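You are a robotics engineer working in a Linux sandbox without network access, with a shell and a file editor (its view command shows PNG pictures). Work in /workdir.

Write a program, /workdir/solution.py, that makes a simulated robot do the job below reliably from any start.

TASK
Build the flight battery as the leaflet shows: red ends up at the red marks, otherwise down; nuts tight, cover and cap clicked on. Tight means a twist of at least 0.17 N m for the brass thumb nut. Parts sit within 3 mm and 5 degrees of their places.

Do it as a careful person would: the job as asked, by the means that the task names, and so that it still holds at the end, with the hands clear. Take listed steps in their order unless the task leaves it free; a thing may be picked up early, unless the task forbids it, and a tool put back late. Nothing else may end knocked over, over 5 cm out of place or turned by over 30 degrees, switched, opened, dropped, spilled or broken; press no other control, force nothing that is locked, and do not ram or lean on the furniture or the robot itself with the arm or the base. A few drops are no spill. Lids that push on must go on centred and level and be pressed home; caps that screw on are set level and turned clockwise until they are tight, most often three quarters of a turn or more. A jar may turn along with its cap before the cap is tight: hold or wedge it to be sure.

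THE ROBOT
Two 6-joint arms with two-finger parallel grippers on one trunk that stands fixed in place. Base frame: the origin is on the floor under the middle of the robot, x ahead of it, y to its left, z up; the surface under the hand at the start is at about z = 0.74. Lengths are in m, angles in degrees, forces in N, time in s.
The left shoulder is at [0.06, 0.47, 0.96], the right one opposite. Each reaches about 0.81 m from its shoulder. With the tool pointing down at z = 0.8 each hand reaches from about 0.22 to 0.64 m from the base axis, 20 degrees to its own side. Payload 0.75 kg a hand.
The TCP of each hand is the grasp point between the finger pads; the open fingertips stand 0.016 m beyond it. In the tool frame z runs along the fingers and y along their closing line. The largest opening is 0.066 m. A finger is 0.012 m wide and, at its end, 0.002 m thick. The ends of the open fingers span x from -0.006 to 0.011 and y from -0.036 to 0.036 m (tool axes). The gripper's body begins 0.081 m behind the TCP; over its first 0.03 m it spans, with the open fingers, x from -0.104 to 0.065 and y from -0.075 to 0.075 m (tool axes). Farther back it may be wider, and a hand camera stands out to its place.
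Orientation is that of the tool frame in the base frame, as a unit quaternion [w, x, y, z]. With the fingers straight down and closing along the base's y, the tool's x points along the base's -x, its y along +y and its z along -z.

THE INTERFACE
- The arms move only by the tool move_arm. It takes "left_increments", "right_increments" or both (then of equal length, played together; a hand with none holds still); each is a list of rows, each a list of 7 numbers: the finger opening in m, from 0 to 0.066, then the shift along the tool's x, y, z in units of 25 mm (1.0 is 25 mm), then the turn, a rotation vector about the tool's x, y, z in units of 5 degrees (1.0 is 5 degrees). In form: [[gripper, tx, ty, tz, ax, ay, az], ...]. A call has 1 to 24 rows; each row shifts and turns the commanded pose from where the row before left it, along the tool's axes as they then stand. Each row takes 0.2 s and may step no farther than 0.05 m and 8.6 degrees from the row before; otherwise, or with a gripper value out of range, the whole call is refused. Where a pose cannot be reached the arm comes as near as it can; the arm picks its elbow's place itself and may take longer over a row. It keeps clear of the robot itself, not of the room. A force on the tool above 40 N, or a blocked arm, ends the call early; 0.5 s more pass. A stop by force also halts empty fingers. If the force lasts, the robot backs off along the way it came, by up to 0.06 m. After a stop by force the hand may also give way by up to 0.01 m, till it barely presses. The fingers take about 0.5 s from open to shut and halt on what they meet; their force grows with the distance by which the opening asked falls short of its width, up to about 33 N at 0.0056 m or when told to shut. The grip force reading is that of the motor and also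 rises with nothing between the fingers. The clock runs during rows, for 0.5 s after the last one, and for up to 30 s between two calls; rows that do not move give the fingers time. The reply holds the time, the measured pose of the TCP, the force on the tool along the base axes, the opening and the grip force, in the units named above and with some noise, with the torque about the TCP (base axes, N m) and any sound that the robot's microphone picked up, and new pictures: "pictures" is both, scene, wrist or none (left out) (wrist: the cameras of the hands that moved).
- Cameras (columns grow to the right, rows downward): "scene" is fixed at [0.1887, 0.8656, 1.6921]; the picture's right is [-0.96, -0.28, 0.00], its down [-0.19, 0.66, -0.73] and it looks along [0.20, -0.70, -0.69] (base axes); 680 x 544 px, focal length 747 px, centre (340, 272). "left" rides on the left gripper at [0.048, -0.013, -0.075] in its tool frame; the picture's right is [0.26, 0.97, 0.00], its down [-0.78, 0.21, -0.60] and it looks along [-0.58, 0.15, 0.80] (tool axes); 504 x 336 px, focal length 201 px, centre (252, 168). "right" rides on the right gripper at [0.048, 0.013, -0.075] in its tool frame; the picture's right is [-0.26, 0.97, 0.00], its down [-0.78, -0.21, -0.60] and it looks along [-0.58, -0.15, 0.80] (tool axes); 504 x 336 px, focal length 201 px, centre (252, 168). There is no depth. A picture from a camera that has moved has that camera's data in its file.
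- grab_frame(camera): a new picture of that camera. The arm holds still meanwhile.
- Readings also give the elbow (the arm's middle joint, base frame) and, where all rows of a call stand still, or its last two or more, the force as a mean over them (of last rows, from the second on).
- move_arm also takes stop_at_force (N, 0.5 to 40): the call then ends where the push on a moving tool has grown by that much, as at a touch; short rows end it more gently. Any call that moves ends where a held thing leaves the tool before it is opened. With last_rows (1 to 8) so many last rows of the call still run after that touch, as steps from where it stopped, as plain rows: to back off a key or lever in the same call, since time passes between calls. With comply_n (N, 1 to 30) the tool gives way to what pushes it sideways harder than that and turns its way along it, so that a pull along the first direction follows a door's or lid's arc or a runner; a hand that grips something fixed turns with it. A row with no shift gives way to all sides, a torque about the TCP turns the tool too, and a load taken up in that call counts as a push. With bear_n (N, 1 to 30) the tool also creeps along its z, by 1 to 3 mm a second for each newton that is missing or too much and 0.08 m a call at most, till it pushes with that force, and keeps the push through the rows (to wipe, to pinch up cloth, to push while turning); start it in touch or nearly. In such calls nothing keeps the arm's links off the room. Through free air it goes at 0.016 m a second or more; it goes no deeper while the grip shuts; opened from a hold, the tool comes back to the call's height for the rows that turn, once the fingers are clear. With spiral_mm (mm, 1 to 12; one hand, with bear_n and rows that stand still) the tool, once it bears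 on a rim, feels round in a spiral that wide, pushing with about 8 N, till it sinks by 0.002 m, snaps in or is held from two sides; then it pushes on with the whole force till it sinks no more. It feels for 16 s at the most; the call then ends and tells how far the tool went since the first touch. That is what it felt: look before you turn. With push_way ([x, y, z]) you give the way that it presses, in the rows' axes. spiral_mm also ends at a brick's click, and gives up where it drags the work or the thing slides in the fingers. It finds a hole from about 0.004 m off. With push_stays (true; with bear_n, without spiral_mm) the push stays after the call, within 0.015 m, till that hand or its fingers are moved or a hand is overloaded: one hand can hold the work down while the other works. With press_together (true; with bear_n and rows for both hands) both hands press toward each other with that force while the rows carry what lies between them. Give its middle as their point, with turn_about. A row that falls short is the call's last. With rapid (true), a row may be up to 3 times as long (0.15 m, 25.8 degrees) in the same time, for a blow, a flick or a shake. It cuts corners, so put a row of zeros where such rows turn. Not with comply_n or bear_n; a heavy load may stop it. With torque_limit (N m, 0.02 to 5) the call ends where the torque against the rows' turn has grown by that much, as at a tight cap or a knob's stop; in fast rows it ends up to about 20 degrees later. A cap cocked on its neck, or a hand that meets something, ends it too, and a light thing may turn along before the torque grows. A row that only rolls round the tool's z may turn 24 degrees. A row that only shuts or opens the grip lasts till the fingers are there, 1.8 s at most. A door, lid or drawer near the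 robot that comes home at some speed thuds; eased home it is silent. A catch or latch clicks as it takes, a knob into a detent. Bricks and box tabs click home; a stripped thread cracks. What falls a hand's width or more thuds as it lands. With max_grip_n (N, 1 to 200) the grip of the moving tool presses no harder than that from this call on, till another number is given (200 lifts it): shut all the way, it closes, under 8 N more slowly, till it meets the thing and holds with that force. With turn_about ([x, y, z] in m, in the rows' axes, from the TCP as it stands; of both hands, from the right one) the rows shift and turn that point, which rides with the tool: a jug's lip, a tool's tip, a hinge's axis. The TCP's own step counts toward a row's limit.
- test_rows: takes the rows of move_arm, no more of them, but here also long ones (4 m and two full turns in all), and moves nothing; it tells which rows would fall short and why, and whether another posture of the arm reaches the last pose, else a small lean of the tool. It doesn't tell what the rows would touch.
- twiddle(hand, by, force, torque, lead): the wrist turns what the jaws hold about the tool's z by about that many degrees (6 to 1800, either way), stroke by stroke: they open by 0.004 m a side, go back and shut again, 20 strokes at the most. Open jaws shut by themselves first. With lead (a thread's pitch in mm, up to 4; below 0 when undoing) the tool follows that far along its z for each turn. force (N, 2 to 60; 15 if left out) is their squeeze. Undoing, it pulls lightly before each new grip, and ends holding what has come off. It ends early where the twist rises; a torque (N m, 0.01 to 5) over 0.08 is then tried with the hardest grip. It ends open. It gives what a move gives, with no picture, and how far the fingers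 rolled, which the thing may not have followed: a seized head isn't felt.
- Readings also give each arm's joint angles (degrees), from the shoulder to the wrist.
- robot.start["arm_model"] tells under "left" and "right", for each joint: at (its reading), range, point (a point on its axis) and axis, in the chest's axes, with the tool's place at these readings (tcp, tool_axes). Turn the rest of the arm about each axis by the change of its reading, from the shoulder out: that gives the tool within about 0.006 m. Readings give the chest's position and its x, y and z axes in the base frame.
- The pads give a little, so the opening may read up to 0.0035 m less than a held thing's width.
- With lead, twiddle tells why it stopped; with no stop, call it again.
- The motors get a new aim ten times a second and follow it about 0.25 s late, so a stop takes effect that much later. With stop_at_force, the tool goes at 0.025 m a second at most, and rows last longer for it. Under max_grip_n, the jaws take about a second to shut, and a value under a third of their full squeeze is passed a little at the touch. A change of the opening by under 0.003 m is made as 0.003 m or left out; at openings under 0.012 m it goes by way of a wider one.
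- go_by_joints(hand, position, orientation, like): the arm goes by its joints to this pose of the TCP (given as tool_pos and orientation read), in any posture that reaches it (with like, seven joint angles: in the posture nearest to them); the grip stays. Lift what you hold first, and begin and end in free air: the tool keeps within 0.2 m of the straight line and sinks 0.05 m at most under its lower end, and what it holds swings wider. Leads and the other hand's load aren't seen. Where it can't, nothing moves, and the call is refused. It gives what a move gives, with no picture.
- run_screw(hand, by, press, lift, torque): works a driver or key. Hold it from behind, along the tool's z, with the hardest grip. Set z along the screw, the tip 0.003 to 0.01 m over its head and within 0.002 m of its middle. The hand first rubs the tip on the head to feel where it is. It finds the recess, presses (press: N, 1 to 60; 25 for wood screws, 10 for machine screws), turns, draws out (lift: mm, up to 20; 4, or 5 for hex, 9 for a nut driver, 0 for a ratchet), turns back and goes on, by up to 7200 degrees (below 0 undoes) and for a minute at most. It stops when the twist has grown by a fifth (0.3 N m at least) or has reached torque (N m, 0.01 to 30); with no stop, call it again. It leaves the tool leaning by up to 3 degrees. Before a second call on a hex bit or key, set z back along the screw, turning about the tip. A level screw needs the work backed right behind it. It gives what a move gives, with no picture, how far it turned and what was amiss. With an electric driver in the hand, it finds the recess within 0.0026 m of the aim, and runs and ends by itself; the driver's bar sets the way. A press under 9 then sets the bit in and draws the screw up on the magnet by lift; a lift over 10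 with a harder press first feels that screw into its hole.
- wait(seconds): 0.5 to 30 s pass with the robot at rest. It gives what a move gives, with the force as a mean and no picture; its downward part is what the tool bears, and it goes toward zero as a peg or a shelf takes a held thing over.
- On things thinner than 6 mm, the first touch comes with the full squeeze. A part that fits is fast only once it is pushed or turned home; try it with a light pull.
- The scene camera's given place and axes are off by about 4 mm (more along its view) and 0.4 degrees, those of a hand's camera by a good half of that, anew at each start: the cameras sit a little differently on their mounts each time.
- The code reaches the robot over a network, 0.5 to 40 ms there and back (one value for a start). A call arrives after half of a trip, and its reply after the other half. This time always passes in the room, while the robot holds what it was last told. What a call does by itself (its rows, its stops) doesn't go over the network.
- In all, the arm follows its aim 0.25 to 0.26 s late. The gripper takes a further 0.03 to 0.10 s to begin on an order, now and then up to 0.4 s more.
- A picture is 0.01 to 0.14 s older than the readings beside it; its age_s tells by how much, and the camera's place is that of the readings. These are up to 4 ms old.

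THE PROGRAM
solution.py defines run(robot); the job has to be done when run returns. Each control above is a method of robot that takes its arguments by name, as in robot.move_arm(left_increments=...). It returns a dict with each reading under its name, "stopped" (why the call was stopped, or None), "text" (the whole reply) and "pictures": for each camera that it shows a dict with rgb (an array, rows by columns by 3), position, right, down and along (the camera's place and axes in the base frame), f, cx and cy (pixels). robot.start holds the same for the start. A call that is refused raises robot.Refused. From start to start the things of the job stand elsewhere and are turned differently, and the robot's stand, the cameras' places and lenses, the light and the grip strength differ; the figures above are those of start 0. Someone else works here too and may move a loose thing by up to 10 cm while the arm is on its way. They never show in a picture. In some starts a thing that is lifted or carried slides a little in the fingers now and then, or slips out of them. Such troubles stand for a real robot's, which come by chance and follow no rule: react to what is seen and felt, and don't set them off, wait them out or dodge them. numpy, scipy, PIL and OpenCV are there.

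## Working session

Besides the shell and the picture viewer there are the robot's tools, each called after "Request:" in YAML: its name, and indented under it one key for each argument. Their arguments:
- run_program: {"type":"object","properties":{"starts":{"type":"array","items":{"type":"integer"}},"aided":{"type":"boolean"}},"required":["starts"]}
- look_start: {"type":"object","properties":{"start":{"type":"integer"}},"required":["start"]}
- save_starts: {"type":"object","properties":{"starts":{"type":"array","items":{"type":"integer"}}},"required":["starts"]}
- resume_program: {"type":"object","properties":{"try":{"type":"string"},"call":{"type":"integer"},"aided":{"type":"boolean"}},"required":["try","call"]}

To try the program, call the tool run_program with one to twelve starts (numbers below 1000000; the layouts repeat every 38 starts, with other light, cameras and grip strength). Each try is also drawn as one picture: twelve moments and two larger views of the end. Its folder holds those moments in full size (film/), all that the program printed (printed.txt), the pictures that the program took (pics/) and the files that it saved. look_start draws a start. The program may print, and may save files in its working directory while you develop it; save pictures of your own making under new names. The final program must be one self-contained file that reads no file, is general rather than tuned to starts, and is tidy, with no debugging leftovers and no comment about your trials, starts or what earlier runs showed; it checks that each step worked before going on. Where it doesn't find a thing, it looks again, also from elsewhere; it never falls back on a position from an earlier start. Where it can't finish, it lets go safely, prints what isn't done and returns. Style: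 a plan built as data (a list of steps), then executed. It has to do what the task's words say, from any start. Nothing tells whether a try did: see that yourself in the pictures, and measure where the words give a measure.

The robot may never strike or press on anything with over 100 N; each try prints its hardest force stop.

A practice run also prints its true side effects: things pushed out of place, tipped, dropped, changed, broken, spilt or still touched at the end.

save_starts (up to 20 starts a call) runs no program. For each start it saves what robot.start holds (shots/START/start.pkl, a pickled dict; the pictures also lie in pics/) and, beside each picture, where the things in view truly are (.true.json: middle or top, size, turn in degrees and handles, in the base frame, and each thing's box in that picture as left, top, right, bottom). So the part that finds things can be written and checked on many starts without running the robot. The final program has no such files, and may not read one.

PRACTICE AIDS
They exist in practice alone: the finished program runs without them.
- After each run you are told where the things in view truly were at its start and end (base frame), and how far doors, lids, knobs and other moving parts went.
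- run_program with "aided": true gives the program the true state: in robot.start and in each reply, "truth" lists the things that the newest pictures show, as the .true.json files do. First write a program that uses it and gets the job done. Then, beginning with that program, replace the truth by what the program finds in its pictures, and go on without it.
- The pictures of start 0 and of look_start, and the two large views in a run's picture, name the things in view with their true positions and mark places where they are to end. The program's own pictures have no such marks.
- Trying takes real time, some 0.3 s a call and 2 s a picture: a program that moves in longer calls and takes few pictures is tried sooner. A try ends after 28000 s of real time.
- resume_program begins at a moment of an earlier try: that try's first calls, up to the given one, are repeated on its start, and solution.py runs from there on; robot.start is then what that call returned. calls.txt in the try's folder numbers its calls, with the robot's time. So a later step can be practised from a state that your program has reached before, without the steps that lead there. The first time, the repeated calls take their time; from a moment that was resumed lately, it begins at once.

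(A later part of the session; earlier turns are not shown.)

```bash
cd /workdir && sed -n 1,720p solution.py
```

```text
"""Builds the flight battery of the leaflet: cells, link frame, links, balance board, thumb nuts, cover and cap.

The hand cameras find every part by fitting a model of its edges to their pictures. The same fits
correct the arms' readings, and while one hand places a part the other one watches from the side.
The job itself is the list PLAN near the end. Lengths are in millimetres.
"""
import collections
import contextlib
import copy
import functools
import itertools

import cv2
import numpy as np
from scipy.spatial import ConvexHull
from scipy.spatial.transform import Rotation

rad, deg, norm = np.radians, np.degrees, np.linalg.norm
X, Y, Z = np.eye(3)
TABLE, TABLE_SIDE = 740.0, 400.0


# ---------------------------------------------------------------- poses (mm)

def turn(vector):
    return Rotation.from_rotvec(vector).as_matrix()


def turn_of(matrix):
    return Rotation.from_matrix(matrix).as_rotvec()


def about(axis, angle):
    """Rotation about coordinate axis 0, 1 or 2 by an angle in radians."""
    c, s = np.cos(angle), np.sin(angle)
    i, j = (axis + 1) % 3, (axis + 2) % 3
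    R = np.eye(3)
    R[i, i], R[i, j], R[j, i], R[j, j] = c, -s, s, c
    return R


def pose(position=(0, 0, 0), rotation=np.eye(3)):
    T = np.eye(4)
    T[:3, :3], T[:3, 3] = rotation, position
    return T


def flat(x, y, z=0.0, yaw=0.0):
    return pose((x, y, z), about(2, rad(yaw)))


def inverse(T):
    return pose(-T[:3, :3].T @ T[:3, 3], T[:3, :3].T)


def apply(T, points):
    return np.asarray(points) @ T[:3, :3].T + T[:3, 3]


def nudged(T, twist):
    """T shifted by twist[:3] and turned about its own origin by twist[3:]."""
    return pose(T[:3, 3] + twist[:3], turn(twist[3:]) @ T[:3, :3])


def twist_between(A, B):
    return np.r_[B[:3, 3] - A[:3, 3], turn_of(B[:3, :3] @ A[:3, :3].T)]


def twist_at(point, axes=np.eye(3)):
    """Matrix that turns a twist about a point, given in these axes, into one about the origin."""
    return np.block([[axes, np.cross(np.eye(3), point) @ axes], [np.zeros((3, 3)), axes]])


def spread(shift, angle):
    """Standard deviations of a twist, from millimetres and degrees."""
    return np.r_[np.ones(3) * shift, rad(np.ones(3) * angle)]


def shifted(T, vector):
    return pose(T[:3, 3] + vector, T[:3, :3])


def yaw_of(T):
    return deg(np.arctan2(T[1, 0] - T[0, 1], T[0, 0] + T[1, 1]))


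def tilt_of(T):
    return deg(np.arccos(np.clip(T[2, 2], -1, 1)))


def unit(v):
    return v / np.maximum(norm(v, axis=-1, keepdims=True), 1e-9)


# -------------------------------------------------------------------- solids

def line_samples(a, b, step=1.0):
    n = max(1, int(norm(b - a) / step))
    t = (np.arange(n) + 0.5)[:, None] / n
    return np.c_[a + t * (b - a), np.tile(unit(b - a), (n, 1))]


def ring_samples(x, y, z, r, step=1.0):
    a = np.linspace(0, 2 * np.pi, max(12, int(2 * np.pi * r / step)), endpoint=False)
    c, s, o = np.cos(a), np.sin(a), np.zeros_like(a)
    return np.c_[x + r * c, y + r * s, o + z, -s, c, o]


def thinned(points, step=3.0):
    return points[np.unique(np.floor(points / step), axis=0, return_index=True)[1]]


def through_tubes(eye, rays, tubes):
    """Where each ray enters and leaves each upright tube (x, y, r)."""
    off = eye[:2] - tubes[:, :2]
    a = np.maximum((rays[:, :2] ** 2).sum(1), 1e-12)[:, None]
    b = rays[:, :2] @ off.T
    disc = b * b - a * ((off ** 2).sum(1) - tubes[:, 2] ** 2)
    root = np.sqrt(np.maximum(disc, 0))
    return np.where(disc > 0, (-b - root) / a, np.inf), np.where(disc > 0, (-b + root) / a, -np.inf)


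class Solid:
    """A convex block or an upright rod, with upright holes through it."""

    def __init__(self, colour, planes, edges, span, tube=None, holes=(), traced=True, corners=None, shade=0.7):
        self.colour, self.planes, self.span = colour, np.array(planes, float), span
        self.traced, self.shade = traced, shade
        self.tube = None if tube is None else np.array([tube], float)
        self.holes = np.array(holes, float).reshape(-1, 3)
        rims = [ring_samples(x, y, z, r) for x, y, r in self.holes for z in span]
        self.edges = np.vstack(edges + rims)
        self.corners = thinned(self.edges[:, :3] if corners is None else corners)

    def outline(self, eye):
        """Points and tangents of all edges, with a rod's two limbs as seen from the eye."""
        if self.tube is None:
            return self.edges
        x, y, r = self.tube[0]
        far = np.hypot(eye[0] - x, eye[1] - y)
        if far <= r:
            return self.edges
        angles = np.arctan2(eye[1] - y, eye[0] - x) + np.array([1, -1]) * np.arccos(r / far)
        limbs = [line_samples(*(np.array([x + r * np.cos(a), y + r * np.sin(a), z]) for z in self.span))
                 for a in angles]
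        return np.vstack([self.edges] + limbs)

    def hit(self, eye, rays):
        """Distance along each ray to the solid, and whether it ends on the wall of a hole."""
        slope = rays @ self.planes[:, :3].T
        t = -(self.planes[:, :3] @ eye + self.planes[:, 3]) / np.where(slope == 0, 1e-12, slope)
        near = np.where(slope < 0, t, -np.inf).max(1)
        far = np.where(slope >= 0, t, np.inf).min(1)
        if self.tube is not None:
            t0, t1 = through_tubes(eye, rays, self.tube)
            near, far = np.maximum(near, t0[:, 0]), np.minimum(far, t1[:, 0])
        wall = np.zeros(len(rays), bool)
        if len(self.holes):
            t0, t1 = through_tubes(eye, rays, self.holes)
            inside = (t0 <= near[:, None]) & (near[:, None] < t1)
            wall = inside.any(1)
            near = np.where(wall, np.where(inside, t1, -np.inf).max(1), near)
        return np.where((near < far) & (near > 0), near, np.inf), wall

    def distance(self, points):
        """How far points lie outside the solid's faces (holes left out), negative inside."""
        d = points @ self.planes[:, :3].T + self.planes[:, 3]
        if self.tube is not None:
            d = np.c_[d, norm(points[:, :2] - self.tube[0, :2], axis=1) - self.tube[0, 2]]
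        return d.max(1)


def block(colour, half_x, half_y, z0, z1, x=0.0, y=0.0, **more):
    lo, hi = np.array([x - half_x, y - half_y, z0]), np.array([x + half_x, y + half_y, z1])
    planes = np.vstack([np.c_[np.eye(3), -hi], np.c_[-np.eye(3), lo]])
    corners = [np.where(k, hi, lo) for k in itertools.product((0, 1), repeat=3)]
    edges = [line_samples(a, b) for a, b in itertools.combinations(corners, 2) if (a != b).sum() == 1]
    return Solid(colour, planes, edges, (z0, z1), **more)


def rod(colour, r, z0, z1, x=0.0, y=0.0, bore=0.0, **more):
    edges = [ring_samples(x, y, z, r) for z in (z0, z1)]
    return Solid(colour, [(0, 0, 1, -z1), (0, 0, -1, z0)], edges, (z0, z1), (x, y, r),
                 [(x, y, bore)] if bore else (), **more)


def hull(colour, corners, lines=()):
    corners = np.array(corners, float)
    shell = ConvexHull(corners)
    pairs = lines or {tuple(sorted(p)) for s in shell.simplices for p in itertools.combinations(s, 2)}
    edges = [line_samples(corners[a], corners[b], 1.0 if lines else 6.0) for a, b in pairs]
    return Solid(colour, np.unique(shell.equations.round(6), axis=0), edges,
                 (corners[:, 2].min(), corners[:, 2].max()), traced=bool(lines),
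                 corners=np.vstack([line_samples(a, b, 4.0)[:, :3] for a, b in itertools.combinations(corners, 2)]
                                   + [corners]))


class Shape:
    def __init__(self, *solids):
        self.solids = solids
        self.points = np.vstack([s.corners for s in solids])
        self.boxes = np.array([(s.corners.min(0), s.corners.max(0)) for s in solids])
        self.middle = (self.points.min(0) + self.points.max(0)) / 2
        self.radius = norm(self.points - self.middle, axis=1).max() + 1

    def distance(self, points, enough):
        """How far the nearest of the points lies outside, as far as that is less than enough."""
        lows, highs = self.boxes[:, 0] - enough, self.boxes[:, 1] + enough
        points = points[((points > lows.min(0)) & (points < highs.max(0))).all(1)]
        if not len(points):
            return enough
        near = ((lows < points.max(0)) & (highs > points.min(0))).all(1)
        return min([enough] + [self.solids[k].distance(points).min() for k in np.flatnonzero(near)])


class Body:
    def __init__(self, kind, shape, T):
        self.kind, self.shape, self.T = kind, shape, T


def clearance(body, others, enough=15.0):
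    """Room between a body and the others, as far as it is less than enough."""
    middle = apply(body.T, body.shape.middle)
    for other in others:
        if norm(apply(other.T, other.shape.middle) - middle) < body.shape.radius + other.shape.radius + enough:
            for a, b in ((body, other), (other, body)):
                if enough > 0:
                    enough = b.shape.distance(apply(inverse(b.T) @ a.T, a.shape.points), enough)
    return enough


def lowest(body):
    return (body.shape.points @ body.T[2, :3]).min() + body.T[2, 3]


# --------------------------------------------------------------------- parts
# Each part has its origin under its middle, x ahead and y to the left as it lies in the pack.

BEIGE = np.array([160.0, 145, 110])
SLATE, STEEL, BLUE, RED = (70, 70, 72), (150, 150, 148), (30, 65, 130), (200, 55, 40)
TEAL, BLACK, GREEN, OLIVE = (55, 140, 110), (42, 41, 39), (30, 90, 45), (85, 105, 82)
ORANGE, COPPER, BRASS, YELLOW = (200, 85, 30), (150, 80, 35), (140, 100, 25), (195, 155, 25)
WHITE, PAPER = (200, 195, 180), (290, 280, 265)

COLUMNS = (-37.5, -12.5, 12.5, 37.5)
HOLES = [(x, y) for y in COLUMNS for x in (12.5, -12.5)]
STUDS = (-63.0, 63.0)
SLOTS = [(x, y) for y in (-75, -25, 25, 75) for x in (-25, 25)]
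NEST_FLOOR, BLOCK_TOP, BOARD_TOP, STUD_TOP = 7.8, 34.0, 91.7, 105.0


def rack_shape(slots):
    return Shape(block(WHITE, 47, 97, 0, 18, traced=False), block(WHITE, 47, 97, 18, 22),
                 *[rod(TEAL, 10.25, 6, 75.5, x, y) for x, y in slots],
                 *[rod(STEEL, 9, 70, 75.6, x, y, traced=False) for x, y in slots])


def leaflet_shape(side, front):
    """The leaflet on its easel, with these margins."""
    profile = ((-96.5, 0), (-56, 80), (37.5, 265), (96.5, 265), (96.5, 0))
    corners = [(x - front, y, z) for y in (-210 - side, 210 + side) for x, z in profile]
    return Shape(hull(PAPER, corners, [(0, 1), (5, 6), (0, 5)]))


def base_shape(marked):
    return Shape(
        block(SLATE, 29, 81, 0, BLOCK_TOP, holes=[(x, y, 11.05) for x, y in HOLES]),
        block(BLACK, 25, 50, 7, 7.8, traced=False),
        *[rod(COPPER, 7.5, 7, 8, x, y, traced=False) for x, y in HOLES],
        *[block(RED, 2.8, 8, 26.5, BLOCK_TOP + 0.25, np.sign(x) * 26.5, y) for x, y in marked],
        *[rod((110, 100, 85), 2.87, 30, 89, 0, y) for y in STUDS],
        *[rod((170, 170, 165), 2.9, 89, STUD_TOP, 0, y, traced=False) for y in STUDS],
        block(BLUE, 35.6, 87.65, -1.45, 7.6), block(STEEL, 44, 104, -NEST_FLOOR, -1.45, traced=False))


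SHAPES = {
    "base": base_shape([]),
    "rack": rack_shape([]),
    "cell": Shape(rod(TEAL, 10.25, 0.3, 69.7)),
    "cell, red up": Shape(rod(TEAL, 10.25, 0.3, 57.8), rod(RED, 10.3, 57.8, 69), rod(STEEL, 4.5, 60, 70)),
    "cell, red down": Shape(rod(TEAL, 10.25, 12.2, 69.7), rod(RED, 10.3, 1, 12.2),
                            rod(STEEL, 9, 60, 70, traced=False)),
    "frame": Shape(
        block(BLACK, 24.45, 74, 0, 2.9, holes=[(x, y, 5) for x, y in HOLES] + [(0, y, 3.4) for y in STUDS]),
        *[rod(BLACK, 8, 1, 17, 0, y, bore=3.4) for y in STUDS],
        *[block(BLACK, 24.45, 3.25, 1, 7.5, 0, y) for y in (-50, -25, 0, 25, 50)],
        *[block(BLACK, 1.35, 50, 1, 7.5, x, 0) for x in (-23.1, 23.1)]),
    "link": Shape(block(COPPER, 20.5, 8, 0, 2.9, shade=1), block(ORANGE, 10.9, 5.9, 1, 13)),
    "board": Shape(
        block(GREEN, 22, 74, 0, 1.5, holes=[(0, y, 3.4) for y in STUDS]),
        *[block((55, 70, 55), 15.7, 5.8, 1, 11, 0, y, traced=False) for y in (-19, 19)],
        *[block(STEEL, 15.7, 5.8, 11, 11.1, 0, y) for y in (-19, 19)],
        *[block((58, 58, 58), 2.9, 4.4, 1, 2.8, x, y) for x in (-12, 0, 12) for y in (-37.6, 37.6)],
        rod(BLACK, 9, 1, 25.5), rod((165, 125, 40), 7.5, 20, 33)),
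    "nut": Shape(rod(BRASS, 12.5, 3.5, 14, bore=3.3), rod(BRASS, 8, 0, 4, bore=3.3, traced=False)),
    "cover": Shape(block(OLIVE, 29, 81, 0, 79, holes=[(0, 0, 11.5)]),
                   block((230, 165, 35), 0.2, 70.1, 58, 66.5, -29.1)),
    "cap": Shape(rod(YELLOW, 12.25, 0, 14)),
}

VIVID = ("link", "nut", "cap")
WEIGHTS = {"cell": 0.7, "cover": 1.0}

# What a part is found by: its hue (degrees), saturation and brightness (the table has 160), the height
# of that colour over the table, its area (mm2), the gaps that it may have, the yaws to try, and the
# least shares of its body and of its colour that have to show.
Look = collections.namedtuple("Look", "hue saturation brightness height area gap yaws bare likeness",
                              defaults=(0.75, 0.55))
LOOKS = {
    "base": Look((195, 245), (0.3, 1), (25, 255), 10, (300, 9000), 30, (0,)),
    "rack": Look((130, 190), (0.25, 1), (40, 255), 42, (700, 22000), 50, range(-90, 90, 9), 0.5, 0.35),
    "cell": Look((130, 190), (0.25, 1), (40, 255), 15, (300, 3500), 4, range(-90, 90, 15), 0.75, 0.35),
    "cover": Look((62, 165), (0.08, 0.42), (30, 190), 45, (5000, 40000), 10, range(-42, 43, 7)),
    "board": Look((85, 165), (0.2, 1), (25, 190), 2, (1500, 8000), 16, range(-88, 90, 8)),
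    "frame": Look((0, 360), (0, 0.4), (5, 82), 6, (2500, 11000), 4, range(-88, 90, 8)),
    "link": Look((11, 33), (0.45, 1), (40, 999), 6, (200, 1400), 4, range(-90, 90, 12)),
    "nut": Look((33, 66), (0.48, 1), (40, 999), 8, (200, 1400), 4, (0,)),
    "cap": Look((33, 66), (0.48, 1), (40, 999), 8, (200, 1400), 4, (0,)),
}

# Shifts along its length by which a part with a repeating pattern may be mistaken.
REPEATS = {"frame": (0, -25, 25), "rack": (0, -50, 50)}

# The ways in which a part may rest on the table, if not just on its underside.
STANCES = {"base": [flat(0, 0, NEST_FLOOR)], "cell": [flat(0, 0), pose((-35, 0, 10.25), about(1, np.pi / 2))]}


@functools.lru_cache(maxsize=32)
def hand_shape(opening):
    """The gripper in tool axes."""
    blade = np.array([(10, 0.1, 16.1), (-1.9, 0, 16.3), (7.9, 2.1, 16), (-1.5, 2.1, 16),
                      (20.9, 5.2, -40), (-21.8, 5.55, -40), (19.45, 26.5, -40), (-18, 26, -40)])
    root = np.array([(x, y, z) for y in (5.5, 27)
                     for x, z in ((20.9, -38), (29, -46), (29, -55), (21, -81), (-21, -81), (-25, -52), (-21, -38))])
    fingers = [hull(BLACK, (corners + (0, opening / 2, 0)) * (1, side, 1), lines)
               for side in (1, -1) for corners, lines in ((blade, [(0, 1), (1, 5), (2, 6)]), (root, ()))]
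    bulk = [block(BLACK, 32, 75, -112, -81, traced=False), block(BLACK, 32, 40, -200, -112, traced=False),
            block(BLACK, 36, 26, -165, -90, -68, traced=False), block(BLACK, 16, 30, -112, -77, 49, traced=False)]
< truncated lines 339-449 >
...ies)[pixels[:, 1], pixels[:, 0]] == 0]
        colours = self.rgb[pixels[:, 1], pixels[:, 0]]
        if len(colours) > 40:
            gain = BEIGE / np.median(colours[colours.sum(1) > 0.7 * np.percentile(colours.sum(1), 80)], axis=0)
        self.rgb *= gain
        return gain

    def flow(self, points):
        """How the pixels of points move with a twist about the origin of the base frame."""
        R = self.T[:3, :3]
        local = (points - self.eye) @ R
        g = self.f / local[:, 2, None, None] * (R.T[:2] - (local[:, :2] / local[:, 2:])[:, :, None] * R[:, 2])
        return np.concatenate([g, np.cross(points[:, None], g)], axis=2)

    def trace(self, body, others, spacing=2.0):
        """The edges of a body that are neither hidden nor crowded by other edges."""
        bodies = [body] + others
        eye = apply(inverse(body.T), self.eye)
        rows = np.vstack([s.outline(eye) for s in body.shape.solids if s.traced])
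        point = apply(body.T, rows[:, :3])
        pixel = self.project(point)
        run = self.project(point + rows[:, 3:] @ body.T[:3, :3].T) - pixel
        length = norm(run, axis=1) * self.inside(pixel)
        edges = Edges(point=point, pixel=pixel, normal=unit(run)[:, ::-1] * (1, -1))
        edges = edges[np.diff(np.floor(np.cumsum(length) / spacing), prepend=0) > 0]
        edges = edges[self.open_to(edges.point, bodies, 0.7)]
        sides = np.array([-0.4, 0.4, -1.8, 1.8])[:, None, None] * edges.normal + edges.pixel
        depth, colour, owner = (a.reshape(4, len(edges), *a.shape[1:])
                                for a in cast(bodies, self.eye, self.rays(sides.reshape(-1, 2))))
        edges.step, edges.firm = contrast(colour[2], colour[3])
        edges.outward = (owner[2] == 0) * 1.0 - (owner[3] == 0)
        size = norm(edges.step, axis=1)
        clean = (np.abs(((colour[:2] - colour[2:]) * unit(edges.step)).sum(2)) < 0.5 * size).all(0)
        hand = np.array([False] + [b.kind == "hand" for b in others] + [False])[owner]
        screened = hand & ((depth < norm(edges.point - self.eye, axis=1) + 2) | (body.kind not in VIVID))
        return edges[clean & ~screened.any(0) & (owner == 0).any(0) & (size > 12)]

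    def response(self, edges, pixels, blur):
        """How well the picture shows each edge at the given pixels (edges by trials by 2), 0 to 1."""
        if blur not in self.slopes:
            soft = cv2.GaussianBlur(self.rgb, (0, 0), blur)
            self.slopes[blur] = [cv2.Sobel(soft, -1, *d, ksize=1, scale=0.5) for d in ((1, 0), (0, 1))]
        gx, gy = (np.einsum("nmc,nc->nm", self.sample(pixels, s), unit(edges.step)) for s in self.slopes[blur])
        nx, ny = edges.normal.T[:, :, None]
        across = gx * nx + gy * ny - 0.7 * np.abs(gy * nx - gx * ny)
        expected = norm(edges.step, axis=1)[:, None] / (2.5 * np.hypot(blur, 1.0))
        return np.tanh(np.maximum(across, 0) / (0.6 * expected))

    def measure(self, edges, reach):
        """Offset of each edge in the picture along its normal (pixels), and the trust in it."""
        offsets = np.arange(-reach - 2, reach + 2.01, 0.5)
        along = edges.normal[:, ::-1] * (1, -1)
        spots = edges.pixel[:, None] + offsets[:, None] * edges.normal[:, None]
        profile = sum(self.sample(spots + k * along[:, None], mode=cv2.INTER_CUBIC) for k in (-0.7, 0, 0.7)) / 3
        slope, linear = (np.einsum("nkc,nc->nk", p[:, 2:] - p[:, :-2], unit(edges.step))
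                         for p in (profile, np.maximum(profile, 0) ** 1.8))
        offsets = offsets[1:-1]
        peaks = (slope[:, 1:-1] >= slope[:, :-2]) & (slope[:, 1:-1] > slope[:, 2:])
        favour = np.exp(-0.5 * (offsets[1:-1] / reach) ** 2) * (np.abs(offsets[1:-1]) <= reach)
        best = (slope[:, 1:-1] * peaks * favour).argmax(1) + 1
        rows = np.arange(len(edges))
        height = slope[rows, best] * peaks[rows, best - 1]
        linear = linear * (np.abs(offsets - offsets[best, None]) <= 2)
        lobe = np.maximum(linear - 0.4 * linear.max(1, keepdims=True), 0)
        offset = lobe @ offsets / np.maximum(lobe.sum(1), 1e-6)
        trust = np.clip(height / (0.08 * norm(edges.step, axis=1) + 3) - 0.5, 0, 1)
        return offset, trust * (np.abs(offsets[best]) <= reach)

    def search(self, body, others, S):
        """Tries poses of a body, spread by the covariance S. Gives the best score and that pose."""
        edges = self.trace(body, others, 3.0)
        if len(edges) < 10:
            return 0.0, body.T
        edges = edges[::1 + len(edges) // 150]
        root = np.linalg.cholesky(S)
        flow = self.flow(edges.point) @ twist_at(body.T[:3, 3]) @ root
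        _, swing, ways = np.linalg.svd(np.einsum("nk,nkj->nj", edges.normal, flow) / len(edges) ** 0.5, False)
        best, limit = np.zeros((1, 6)), np.inf
        for blur in (5.0, 3.0, 1.7, 1.0):
            if blur > 1 and (swing[0] < blur / 1.5 or 4 * blur > np.ptp(edges.pixel, axis=0).max()):
                continue
            count = 1500 if limit > swing[0] > 2 * blur else 400
            jumps = RANDOM.normal(size=(count, 6)) * np.minimum(1.2, limit / np.maximum(swing, 1e-9)) @ ways
            trials = np.vstack([best, best[np.arange(count) % len(best)] + jumps])
            pixels = edges.pixel[:, None] + (flow @ trials.T).transpose(0, 2, 1)
            score = self.response(edges, pixels, blur).mean(0) - 0.004 * (trials ** 2).sum(1)
            best, limit = trials[np.argsort(-score)[:5]], blur / 3
        return score.max(), nudged(body.T, root @ best[0])

    def refine(self, body, others, expected, S):
        """Moves a body onto its edges, held by a prior. Gives the share of them found and the new covariance."""
        prior = np.diag(np.r_[np.zeros(6), 0.2 ** -2])
        prior[:6, :6] = np.linalg.inv(S)
        for reach in (3.0, 2.0, 1.5):
            edges = self.trace(body, others)
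            if len(edges) < 14:
                return None, S
            offset, trust = self.measure(edges, reach)
            flow = self.flow(edges.point) @ twist_at(body.T[:3, 3])
            J = np.c_[np.einsum("nk,nkj->nj", edges.normal, flow), edges.outward]
            pull, change = prior @ np.r_[twist_between(expected, body.T), 0], np.zeros(7)
            for width in (1.0, 0.5, 0.33, 0.33):
                weight = trust / (1 + ((offset - J @ change) / (width * reach)) ** 2) / EDGE_NOISE ** 2
                H = J.T @ (weight[:, None] * J) + prior
                change = np.linalg.solve(H, J.T @ (weight * offset) - pull)
            body.T = nudged(body.T, change[:6])
        found = (trust > 0.3) & (np.abs(offset - J @ change) < 0.8)
        return np.average(found, weights=np.where(edges.firm, 1, 0.25)), np.linalg.inv(H)[:6, :6]

    def bare(self, body, others):
        """Share of a body that lies in the picture and is not hidden by the others."""
        points = apply(body.T, body.shape.points[::1 + len(body.shape.points) // 150])
        return np.mean(self.inside(self.project(points)) & self.open_to(points, others, 3))

    def surface(self, body, others):
        """Seen and expected colours on a grid over what shows of a body, and those points in its axes."""
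        pixels = self.project(apply(body.T, body.shape.points))
        low, high = np.clip([pixels.min(0), pixels.max(0)], 1, self.size - 2)
        pixels = np.stack(np.meshgrid(*np.linspace(low, high, 30).T), -1).reshape(-1, 2)
        rays = self.rays(pixels)
        depth, colour, owner = cast([body] + others, self.eye, rays)
        own = owner == 0
        return self.sample(pixels)[own], colour[own], apply(inverse(body.T), self.eye + rays[own] * depth[own, None])

    def likeness(self, body, others):
        """Share of what should show in a body's own colour that does."""
        seen, expected, _ = self.surface(body, others)
        due = coloured(LOOKS[body.kind], expected) if len(seen) else []
        return coloured(LOOKS[body.kind], seen[due]).mean() if any(due) else 0.0

    def blobs(self, look, others, bounds):
        """Middles of the patches of a part's colour, as they lie at its height within the bounds."""
        (x0, x1), (y0, y1) = bounds
        grid = np.stack(np.meshgrid(np.arange(x0, x1, 2.0), np.arange(y0, y1, 2.0), [TABLE + look.height]), -1)[:, :, 0]
        pixels = self.project(grid)
        covered = cv2.dilate(self.silhouette(others), np.ones((5, 5), np.uint8))
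        mask = (self.inside(pixels) & (unit(grid - self.eye)[..., 2] < -0.42) & coloured(look, self.sample(pixels))
                & (self.sample(pixels, covered, cv2.INTER_NEAREST)[..., 0] == 0))
        mask = cv2.morphologyEx(mask.astype(np.uint8), cv2.MORPH_OPEN, np.ones((2, 2), np.uint8))
        count, labels = cv2.connectedComponents(cv2.dilate(mask, np.ones((1 + look.gap // 2,) * 2, np.uint8)))
        patches = sorted((grid[(labels == k) & (mask > 0)] for k in range(1, count)), key=len, reverse=True)
        return [np.mean(cv2.boxPoints(cv2.minAreaRect(p[:, :2].astype(np.float32))), axis=0)
                for p in patches if look.area[0] <= 4 * len(p) <= look.area[1]]


# ---------------------------------------------------------------------- arms

UPPER_ARM, FOREARM, HAND = np.array([59.5, 0, 300]), 300.0, 199.8
LOWEST, HIGHEST = rad([-170, -100, 19, -170, 8, -170]), rad([170, 72, 165, 170, 120, 170])
STIFFNESS = np.array([43, 265, 227, 10, 37, 10.4])
DOWN, PAD = np.diag([-1.0, 1, -1]), np.array([4.0, 0, 12])


def leaning(azimuth, lean, roll=0.0):
    """Tool axes: fingers down, leaning out toward the azimuth, rolled about their own axis (degrees)."""
    return about(2, rad(azimuth)) @ about(1, -rad(lean)) @ DOWN @ about(2, rad(roll))


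class Linkage:
    """The joints of one arm: waist, shoulder, elbow, forearm roll, wrist pitch, wrist roll."""

    def __init__(self, shoulder):
        self.shoulder = np.array(shoulder, float)

    def chain(self, q):
        """Tool pose, joint axes and a point on each axis."""
        waist = about(2, q[0])
        fore = waist @ about(1, q[1] + q[2])
        rolled = fore @ about(2, q[3])
        tool = rolled @ about(1, q[4]) @ about(2, q[5])
        elbow = self.shoulder + waist @ about(1, q[1]) @ UPPER_ARM
        wrist = elbow + FOREARM * fore[:, 2]
        axes = np.array([Z, waist[:, 1], waist[:, 1], fore[:, 2], rolled[:, 1], tool[:, 2]])
        return pose(wrist + HAND * tool[:, 2], tool), axes, np.array([self.shoulder] * 2 + [elbow] + [wrist] * 3)

    def solve(self, T):
        """Joint angles for a tool pose; beyond its reach the arm is stretched toward it."""
        x, y, z = T[:3, 3] - HAND * T[:3, 2] - self.shoulder
        upper, offset = norm(UPPER_ARM), np.arctan2(UPPER_ARM[0], UPPER_ARM[2])
        bend = np.arccos(np.clip((x * x + y * y + z * z - upper ** 2 - FOREARM ** 2) / (2 * upper * FOREARM), -1, 1))
        waist = np.arctan2(y, x)
        lift = np.arctan2(np.hypot(x, y), z) - np.arctan2(FOREARM * np.sin(bend), upper + FOREARM * np.cos(bend))
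        M = (about(2, waist) @ about(1, lift + bend)).T @ T[:3, :3]
        return np.array([waist, lift - offset, bend + offset, np.arctan2(M[1, 2], M[0, 2]),
                         np.arccos(np.clip(M[2, 2], -1, 1)), np.arctan2(M[2, 1], -M[2, 0])])

    @staticmethod
    def spare(q):
        """Degrees left to the nearest joint limit."""
        return deg(min((q - LOWEST).min(), (HIGHEST - q).min()))


class Arm(Linkage):
    """An arm: its readings, its command, and the estimate of where its tool and camera truly are.

    Its errors are six joint offsets, a twist of the camera on its mount, and a small twist of the tool.
    """
    kind = "hand"
    DOUBT = np.r_[rad([1, 1.5, 2, 2, 3, 3]), spread(2.5, 0.3), spread(0.5, 0.15)]

    def __init__(self, side, start):
        self.side, self.sign = side, 1 if side == "left" else -1
        super().__init__((60, 470 * self.sign, 960))
        self.error, self.held, self.gain = np.zeros(18), None, np.ones(3)
        self.read(start)
        self.mount = inverse(self.chain(self.q)[0]) @ View(start["pictures"][side]).T
        self.aim, self.stale, self.asked = self.neutral(self.q)[0], np.inf, 66.0

    def read(self, reply):
        w, x, y, z = reply[self.side + "_orientation"]
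        axes = Rotation.from_quat([x, y, z, w]).as_matrix()
        self.q = self.solve(pose(1000 * np.array(reply[self.side + "_tool_pos"]), axes))
        self.opening = 1000 * reply[self.side + "_grip_width"]
        self.force = np.array(reply[self.side + "_force"])
        self.shape = hand_shape(round(2 * max(self.opening, 0)) / 2)
        self.correct(0.0)

    def neutral(self, q):
        """The command that holds the joints at q against their sag, and the play that friction leaves each."""
        T, axes, _ = self.chain(q)
        out, levers = norm((apply(T, (0, 0, -HAND)) - self.shoulder)[:2]), axes[3:5] @ np.cross(Z, T[:3, 2])
        load = 0.0 if self.held is None else WEIGHTS.get(family(self.held.kind), 0.0)
        sag = rad([0, 0.0027 * out + 0.2 * load, 0.55 + 0.2 * load, *(0.28 + 0.3 * load) * levers, 0])
        return q - sag, rad([0.28, 0.0016 * out, 0.3, 0.12, 0.15, 0.4])

    @property
    def strain(self):
        """How far the command lies under the one that would hold the tool still."""
        return (self.chain(self.neutral(self.q)[0])[0] - self.chain(self.aim)[0])[2, 3]

    def correct(self, change):
        self.error = self.error + change
        self.T = self.tool_at(self.q)

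    def tool_at(self, q):
        return nudged(self.chain(q + self.error[:6])[0], self.error[12:])

    def joints_for(self, T):
        """The readings at which the tool truly stands at T."""
        return self.solve(nudged(T, -self.error[12:])) - self.error[:6]

    def over(self, T, height):
        """The readings from which a move of the shoulder alone brings the tool down by this height to T."""
        return self.joints_for(T) - np.eye(6)[1] * height / norm((T[:3, 3] - self.shoulder)[:2])

    def load_at(self, T):
        """What the hand holds, as a list of bodies, if the tool stood at T."""
        return [] if self.held is None else [Body(self.held.kind, self.held.shape, T @ self.held.rest)]

    def jacobian(self, point):
        """The twist about a point that each joint makes."""
        _, axes, pivots = self.chain(self.q + self.error[:6])
        return np.c_[np.cross(axes, point - pivots), axes].T

    @property
    def lens(self):
        return nudged(self.mount, self.error[6:12])

    @property
    def camera(self):
        return self.T @ self.lens

    def motion(self, size):
        """How the tool's pose depends on the unknowns, as a twist about the origin."""
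        M = np.zeros((6, size))
        M[:, self.rows] = np.c_[self.jacobian(np.zeros(3)), np.zeros((6, 6)), twist_at(self.T[:3, 3])]
        return M

    def camera_motion(self, size):
        M = self.motion(size)
        M[:, self.rows][:, 6:12] = twist_at(self.camera[:3, 3], self.T[:3, :3])
        return M
```

```bash
cd /workdir && ls runs/053_start219 runs/053_start219/film; cat runs/053_start230/printed.txt | tail -20; cat upics.py
```

```text
runs/053_start219:
calls.txt
film
film.png
pics
printed.txt
solution.py

runs/053_start219/film:
00_0s.png
01_60s.png
02_102s.png
03_167s.png
04_244s.png
05_380s.png
06_528s.png
07_773s.png
08_909s.png
09_1121s.png
10_1312s.png
11_1599s.png
right thumb nut: the nut slipped out of the fingers
right thumb nut: no nut is found
right thumb nut: no nut is found
right thumb nut: no nut is found
right thumb nut: no nut is found
right thumb nut: no nut is found
Not done: right thumb nut, running the right nut down, tightening the left nut, tightening the right nut, cover, clicking the cover on, cap, clicking the cap on, clearing the hands
"""Montage of an unaided try's own pictures, by call number: upics.py RUN cols scale call[:x0,y0,x1,y1]..."""
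import sys,glob,os,cv2,numpy as np
def table(run):
    grabs=[int(l.split()[0]) for l in open(f'runs/{run}/calls.txt') if 'grab_frame' in l]
    pics=sorted((p for p in glob.glob(f'runs/{run}/pics/*.png') if not os.path.basename(p).startswith('000')),key=lambda p:int(os.path.basename(p).split('_')[0]))
    return dict(zip(grabs,pics)),len(grabs),len(pics)
def load(p,box=None,scale=1,label=''):
    im=cv2.imread(p); im=(255*(im/255)**.75).astype('u1')[::-1,::-1]
    if box: x0,y0,x1,y1=box; im=im[y0:y1,x0:x1]
    im=cv2.resize(im,None,fx=scale,fy=scale,interpolation=cv2.INTER_CUBIC); cv2.putText(im,label,(4,14),0,.5,(0,255,255)); return im
def sheet(ims,cols,out='v/m.png'):
    h=max(i.shape[0] for i in ims); w=max(i.shape[1] for i in ims)
    S=np.zeros((h*((len(ims)+cols-1)//cols),w*cols,3),'u1')
    for k,i in enumerate(ims): S[k//cols*h:k//cols*h+i.shape[0],k%cols*w:k%cols*w+i.shape[1]]=i
    cv2.imwrite(out,S)
if __name__=='__main__':
    run,cols,scale=sys.argv[1],int(sys.argv[2]),float(sys.argv[3]); T,a,b=table(run); print(a,b)
    ims=[]
    for n in sys.argv[4:]:
        n,*box=n.split(':'); p=T[int(n)]
        ims.append(load(p,list(map(int,box[0].split(','))) if box else None,scale,n+os.path.basename(p).split('_')[1][:-4]))
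    sheet(ims,cols)
```

```bash
cd /workdir && sed -n 338,450p solution.py
```

```text
            block(BLACK, 36, 26, -165, -90, -68, traced=False), block(BLACK, 16, 30, -112, -77, 49, traced=False)]
    return Shape(*fingers, *bulk)


# ------------------------------------------------------------------ pictures

RANDOM = np.random.default_rng(0)
EDGE_NOISE = 0.9


def cast(bodies, eye, rays):
    """Depth, expected colour and index of the body that each ray meets first (-1: none)."""
    depth = np.full(len(rays), np.inf)
    colour = np.tile(BEIGE, (len(rays), 1))
    owner = np.full(len(rays), -1)
    for k, body in enumerate(bodies):
        to = apply(body.T, body.shape.middle) - eye
        rows = np.flatnonzero(to @ to - np.maximum(rays @ to, 0) ** 2 < body.shape.radius ** 2)
        if not len(rows):
            continue
        start, ways = apply(inverse(body.T), eye), rays[rows] @ body.T[:3, :3]
        for solid in body.shape.solids:
            t, wall = solid.hit(start, ways)
            first = np.flatnonzero(t < depth[rows])
            top = start[2] + t[first] * ways[first, 2] > solid.span[1] - 1e-3
            shade = np.where(wall[first], 0.35, np.where(top, 1.0, solid.shade))
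            depth[rows[first]], owner[rows[first]] = t[first], k
            colour[rows[first]] = shade[:, None] * solid.colour
    return depth, colour, owner


def contrast(a, b):
    """The part of the steps from colours a to b that holds in any light, and whether they have such a part."""
    sizes, grey = norm([a, b], axis=2), unit(unit(a + 10) + unit(b + 10))
    light = ((b - a) * grey).sum(1, keepdims=True) * grey
    step = b - a - light * np.clip(2.3 - sizes.max(0) / sizes.min(0), 0, 0.9)[:, None]
    firm = norm(step, axis=1) > 25
    return np.where(firm[:, None], step, b - a), firm


def coloured(look, colours):
    """Which of the colours are those of a look."""
    hsv = cv2.cvtColor(np.array(colours, np.float32).reshape(-1, 1, 3), cv2.COLOR_RGB2HSV).reshape(colours.shape)
    low, high = np.transpose([look.hue, look.saturation, look.brightness])
    return ((low <= hsv) & (hsv <= high)).all(-1)


class Edges:
    """Points on model edges that a picture should show, with the colour step across each."""

    def __init__(self, **columns):
        self.__dict__.update(columns)

    def __len__(self):
        return len(self.point)

    def __getitem__(self, rows):
        return Edges(**{name: column[rows] for name, column in self.__dict__.items()})


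class View:
    """A picture, with the pose T of its camera (x right, y down, z ahead)."""

    def __init__(self, picture):
        self.rgb = np.array(picture["rgb"], np.float32)
        self.f, self.centre = picture["f"], np.array([picture["cx"], picture["cy"]]) - 0.5
        axes = Rotation.from_matrix(np.c_[picture["right"], picture["down"], picture["along"]])
        self.T = pose(1000 * np.array(picture["position"]), axes.as_matrix())
        self.size = np.array(self.rgb.shape[1::-1])
        self.slopes = {}

    @property
    def eye(self):
        return self.T[:3, 3]

    def project(self, points):
        local = (points - self.eye) @ self.T[:3, :3]
        return np.where(local[..., 2:] > 5, local[..., :2] / np.maximum(local[..., 2:], 5), 99) * self.f + self.centre

    def rays(self, pixels):
        return unit(np.c_[(pixels - self.centre) / self.f, np.ones(len(pixels))] @ self.T[:3, :3].T)

    def inside(self, pixels, margin=3):
        return ((pixels >= margin) & (pixels <= self.size - 1 - margin)).all(-1)

    def sample(self, pixels, image=None, mode=cv2.INTER_LINEAR):
        where = np.ascontiguousarray(pixels, np.float32).reshape(len(pixels), -1, 2)
        found = cv2.remap(self.rgb if image is None else image, where, None, mode, borderMode=cv2.BORDER_REPLICATE)
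        return found.reshape(pixels.shape[:-1] + (-1,))

    def open_to(self, points, bodies, slack=0.0):
        """Which points are not hidden by these bodies."""
        way = points - self.eye
        return cast(bodies, self.eye, unit(way))[0] > norm(way, axis=1) - slack

    def silhouette(self, bodies):
        """Mask of the pixels that these bodies cover."""
        mask = np.zeros(self.rgb.shape[:2], np.uint8)
        for body in bodies:
            for solid in body.shape.solids:
                points = apply(body.T, solid.corners)
                pixels = self.project(points[(points - self.eye) @ self.T[:3, 2] > 6])
                if len(pixels) > 2:
                    cv2.fillConvexPoly(mask, cv2.convexHull(np.clip(pixels, -3000, 3000).astype(np.int32)), 1)
        return mask

    def balance(self, bodies, gain):
        """Scales the colours so that the bare table is beige; the old gain serves if little of it shows."""
        grid = np.array([(x, y, TABLE) for x in range(300, 700, 12) for y in range(-380, 340, 12)], float)
        pixels = self.project(grid)
        pixels = pixels[self.inside(pixels)].astype(int)
        pixels = pixels[self.silhouette(bodies)[pixels[:, 1], pixels[:, 0]] == 0]
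        colours = self.rgb[pixels[:, 1], pixels[:, 0]]
```

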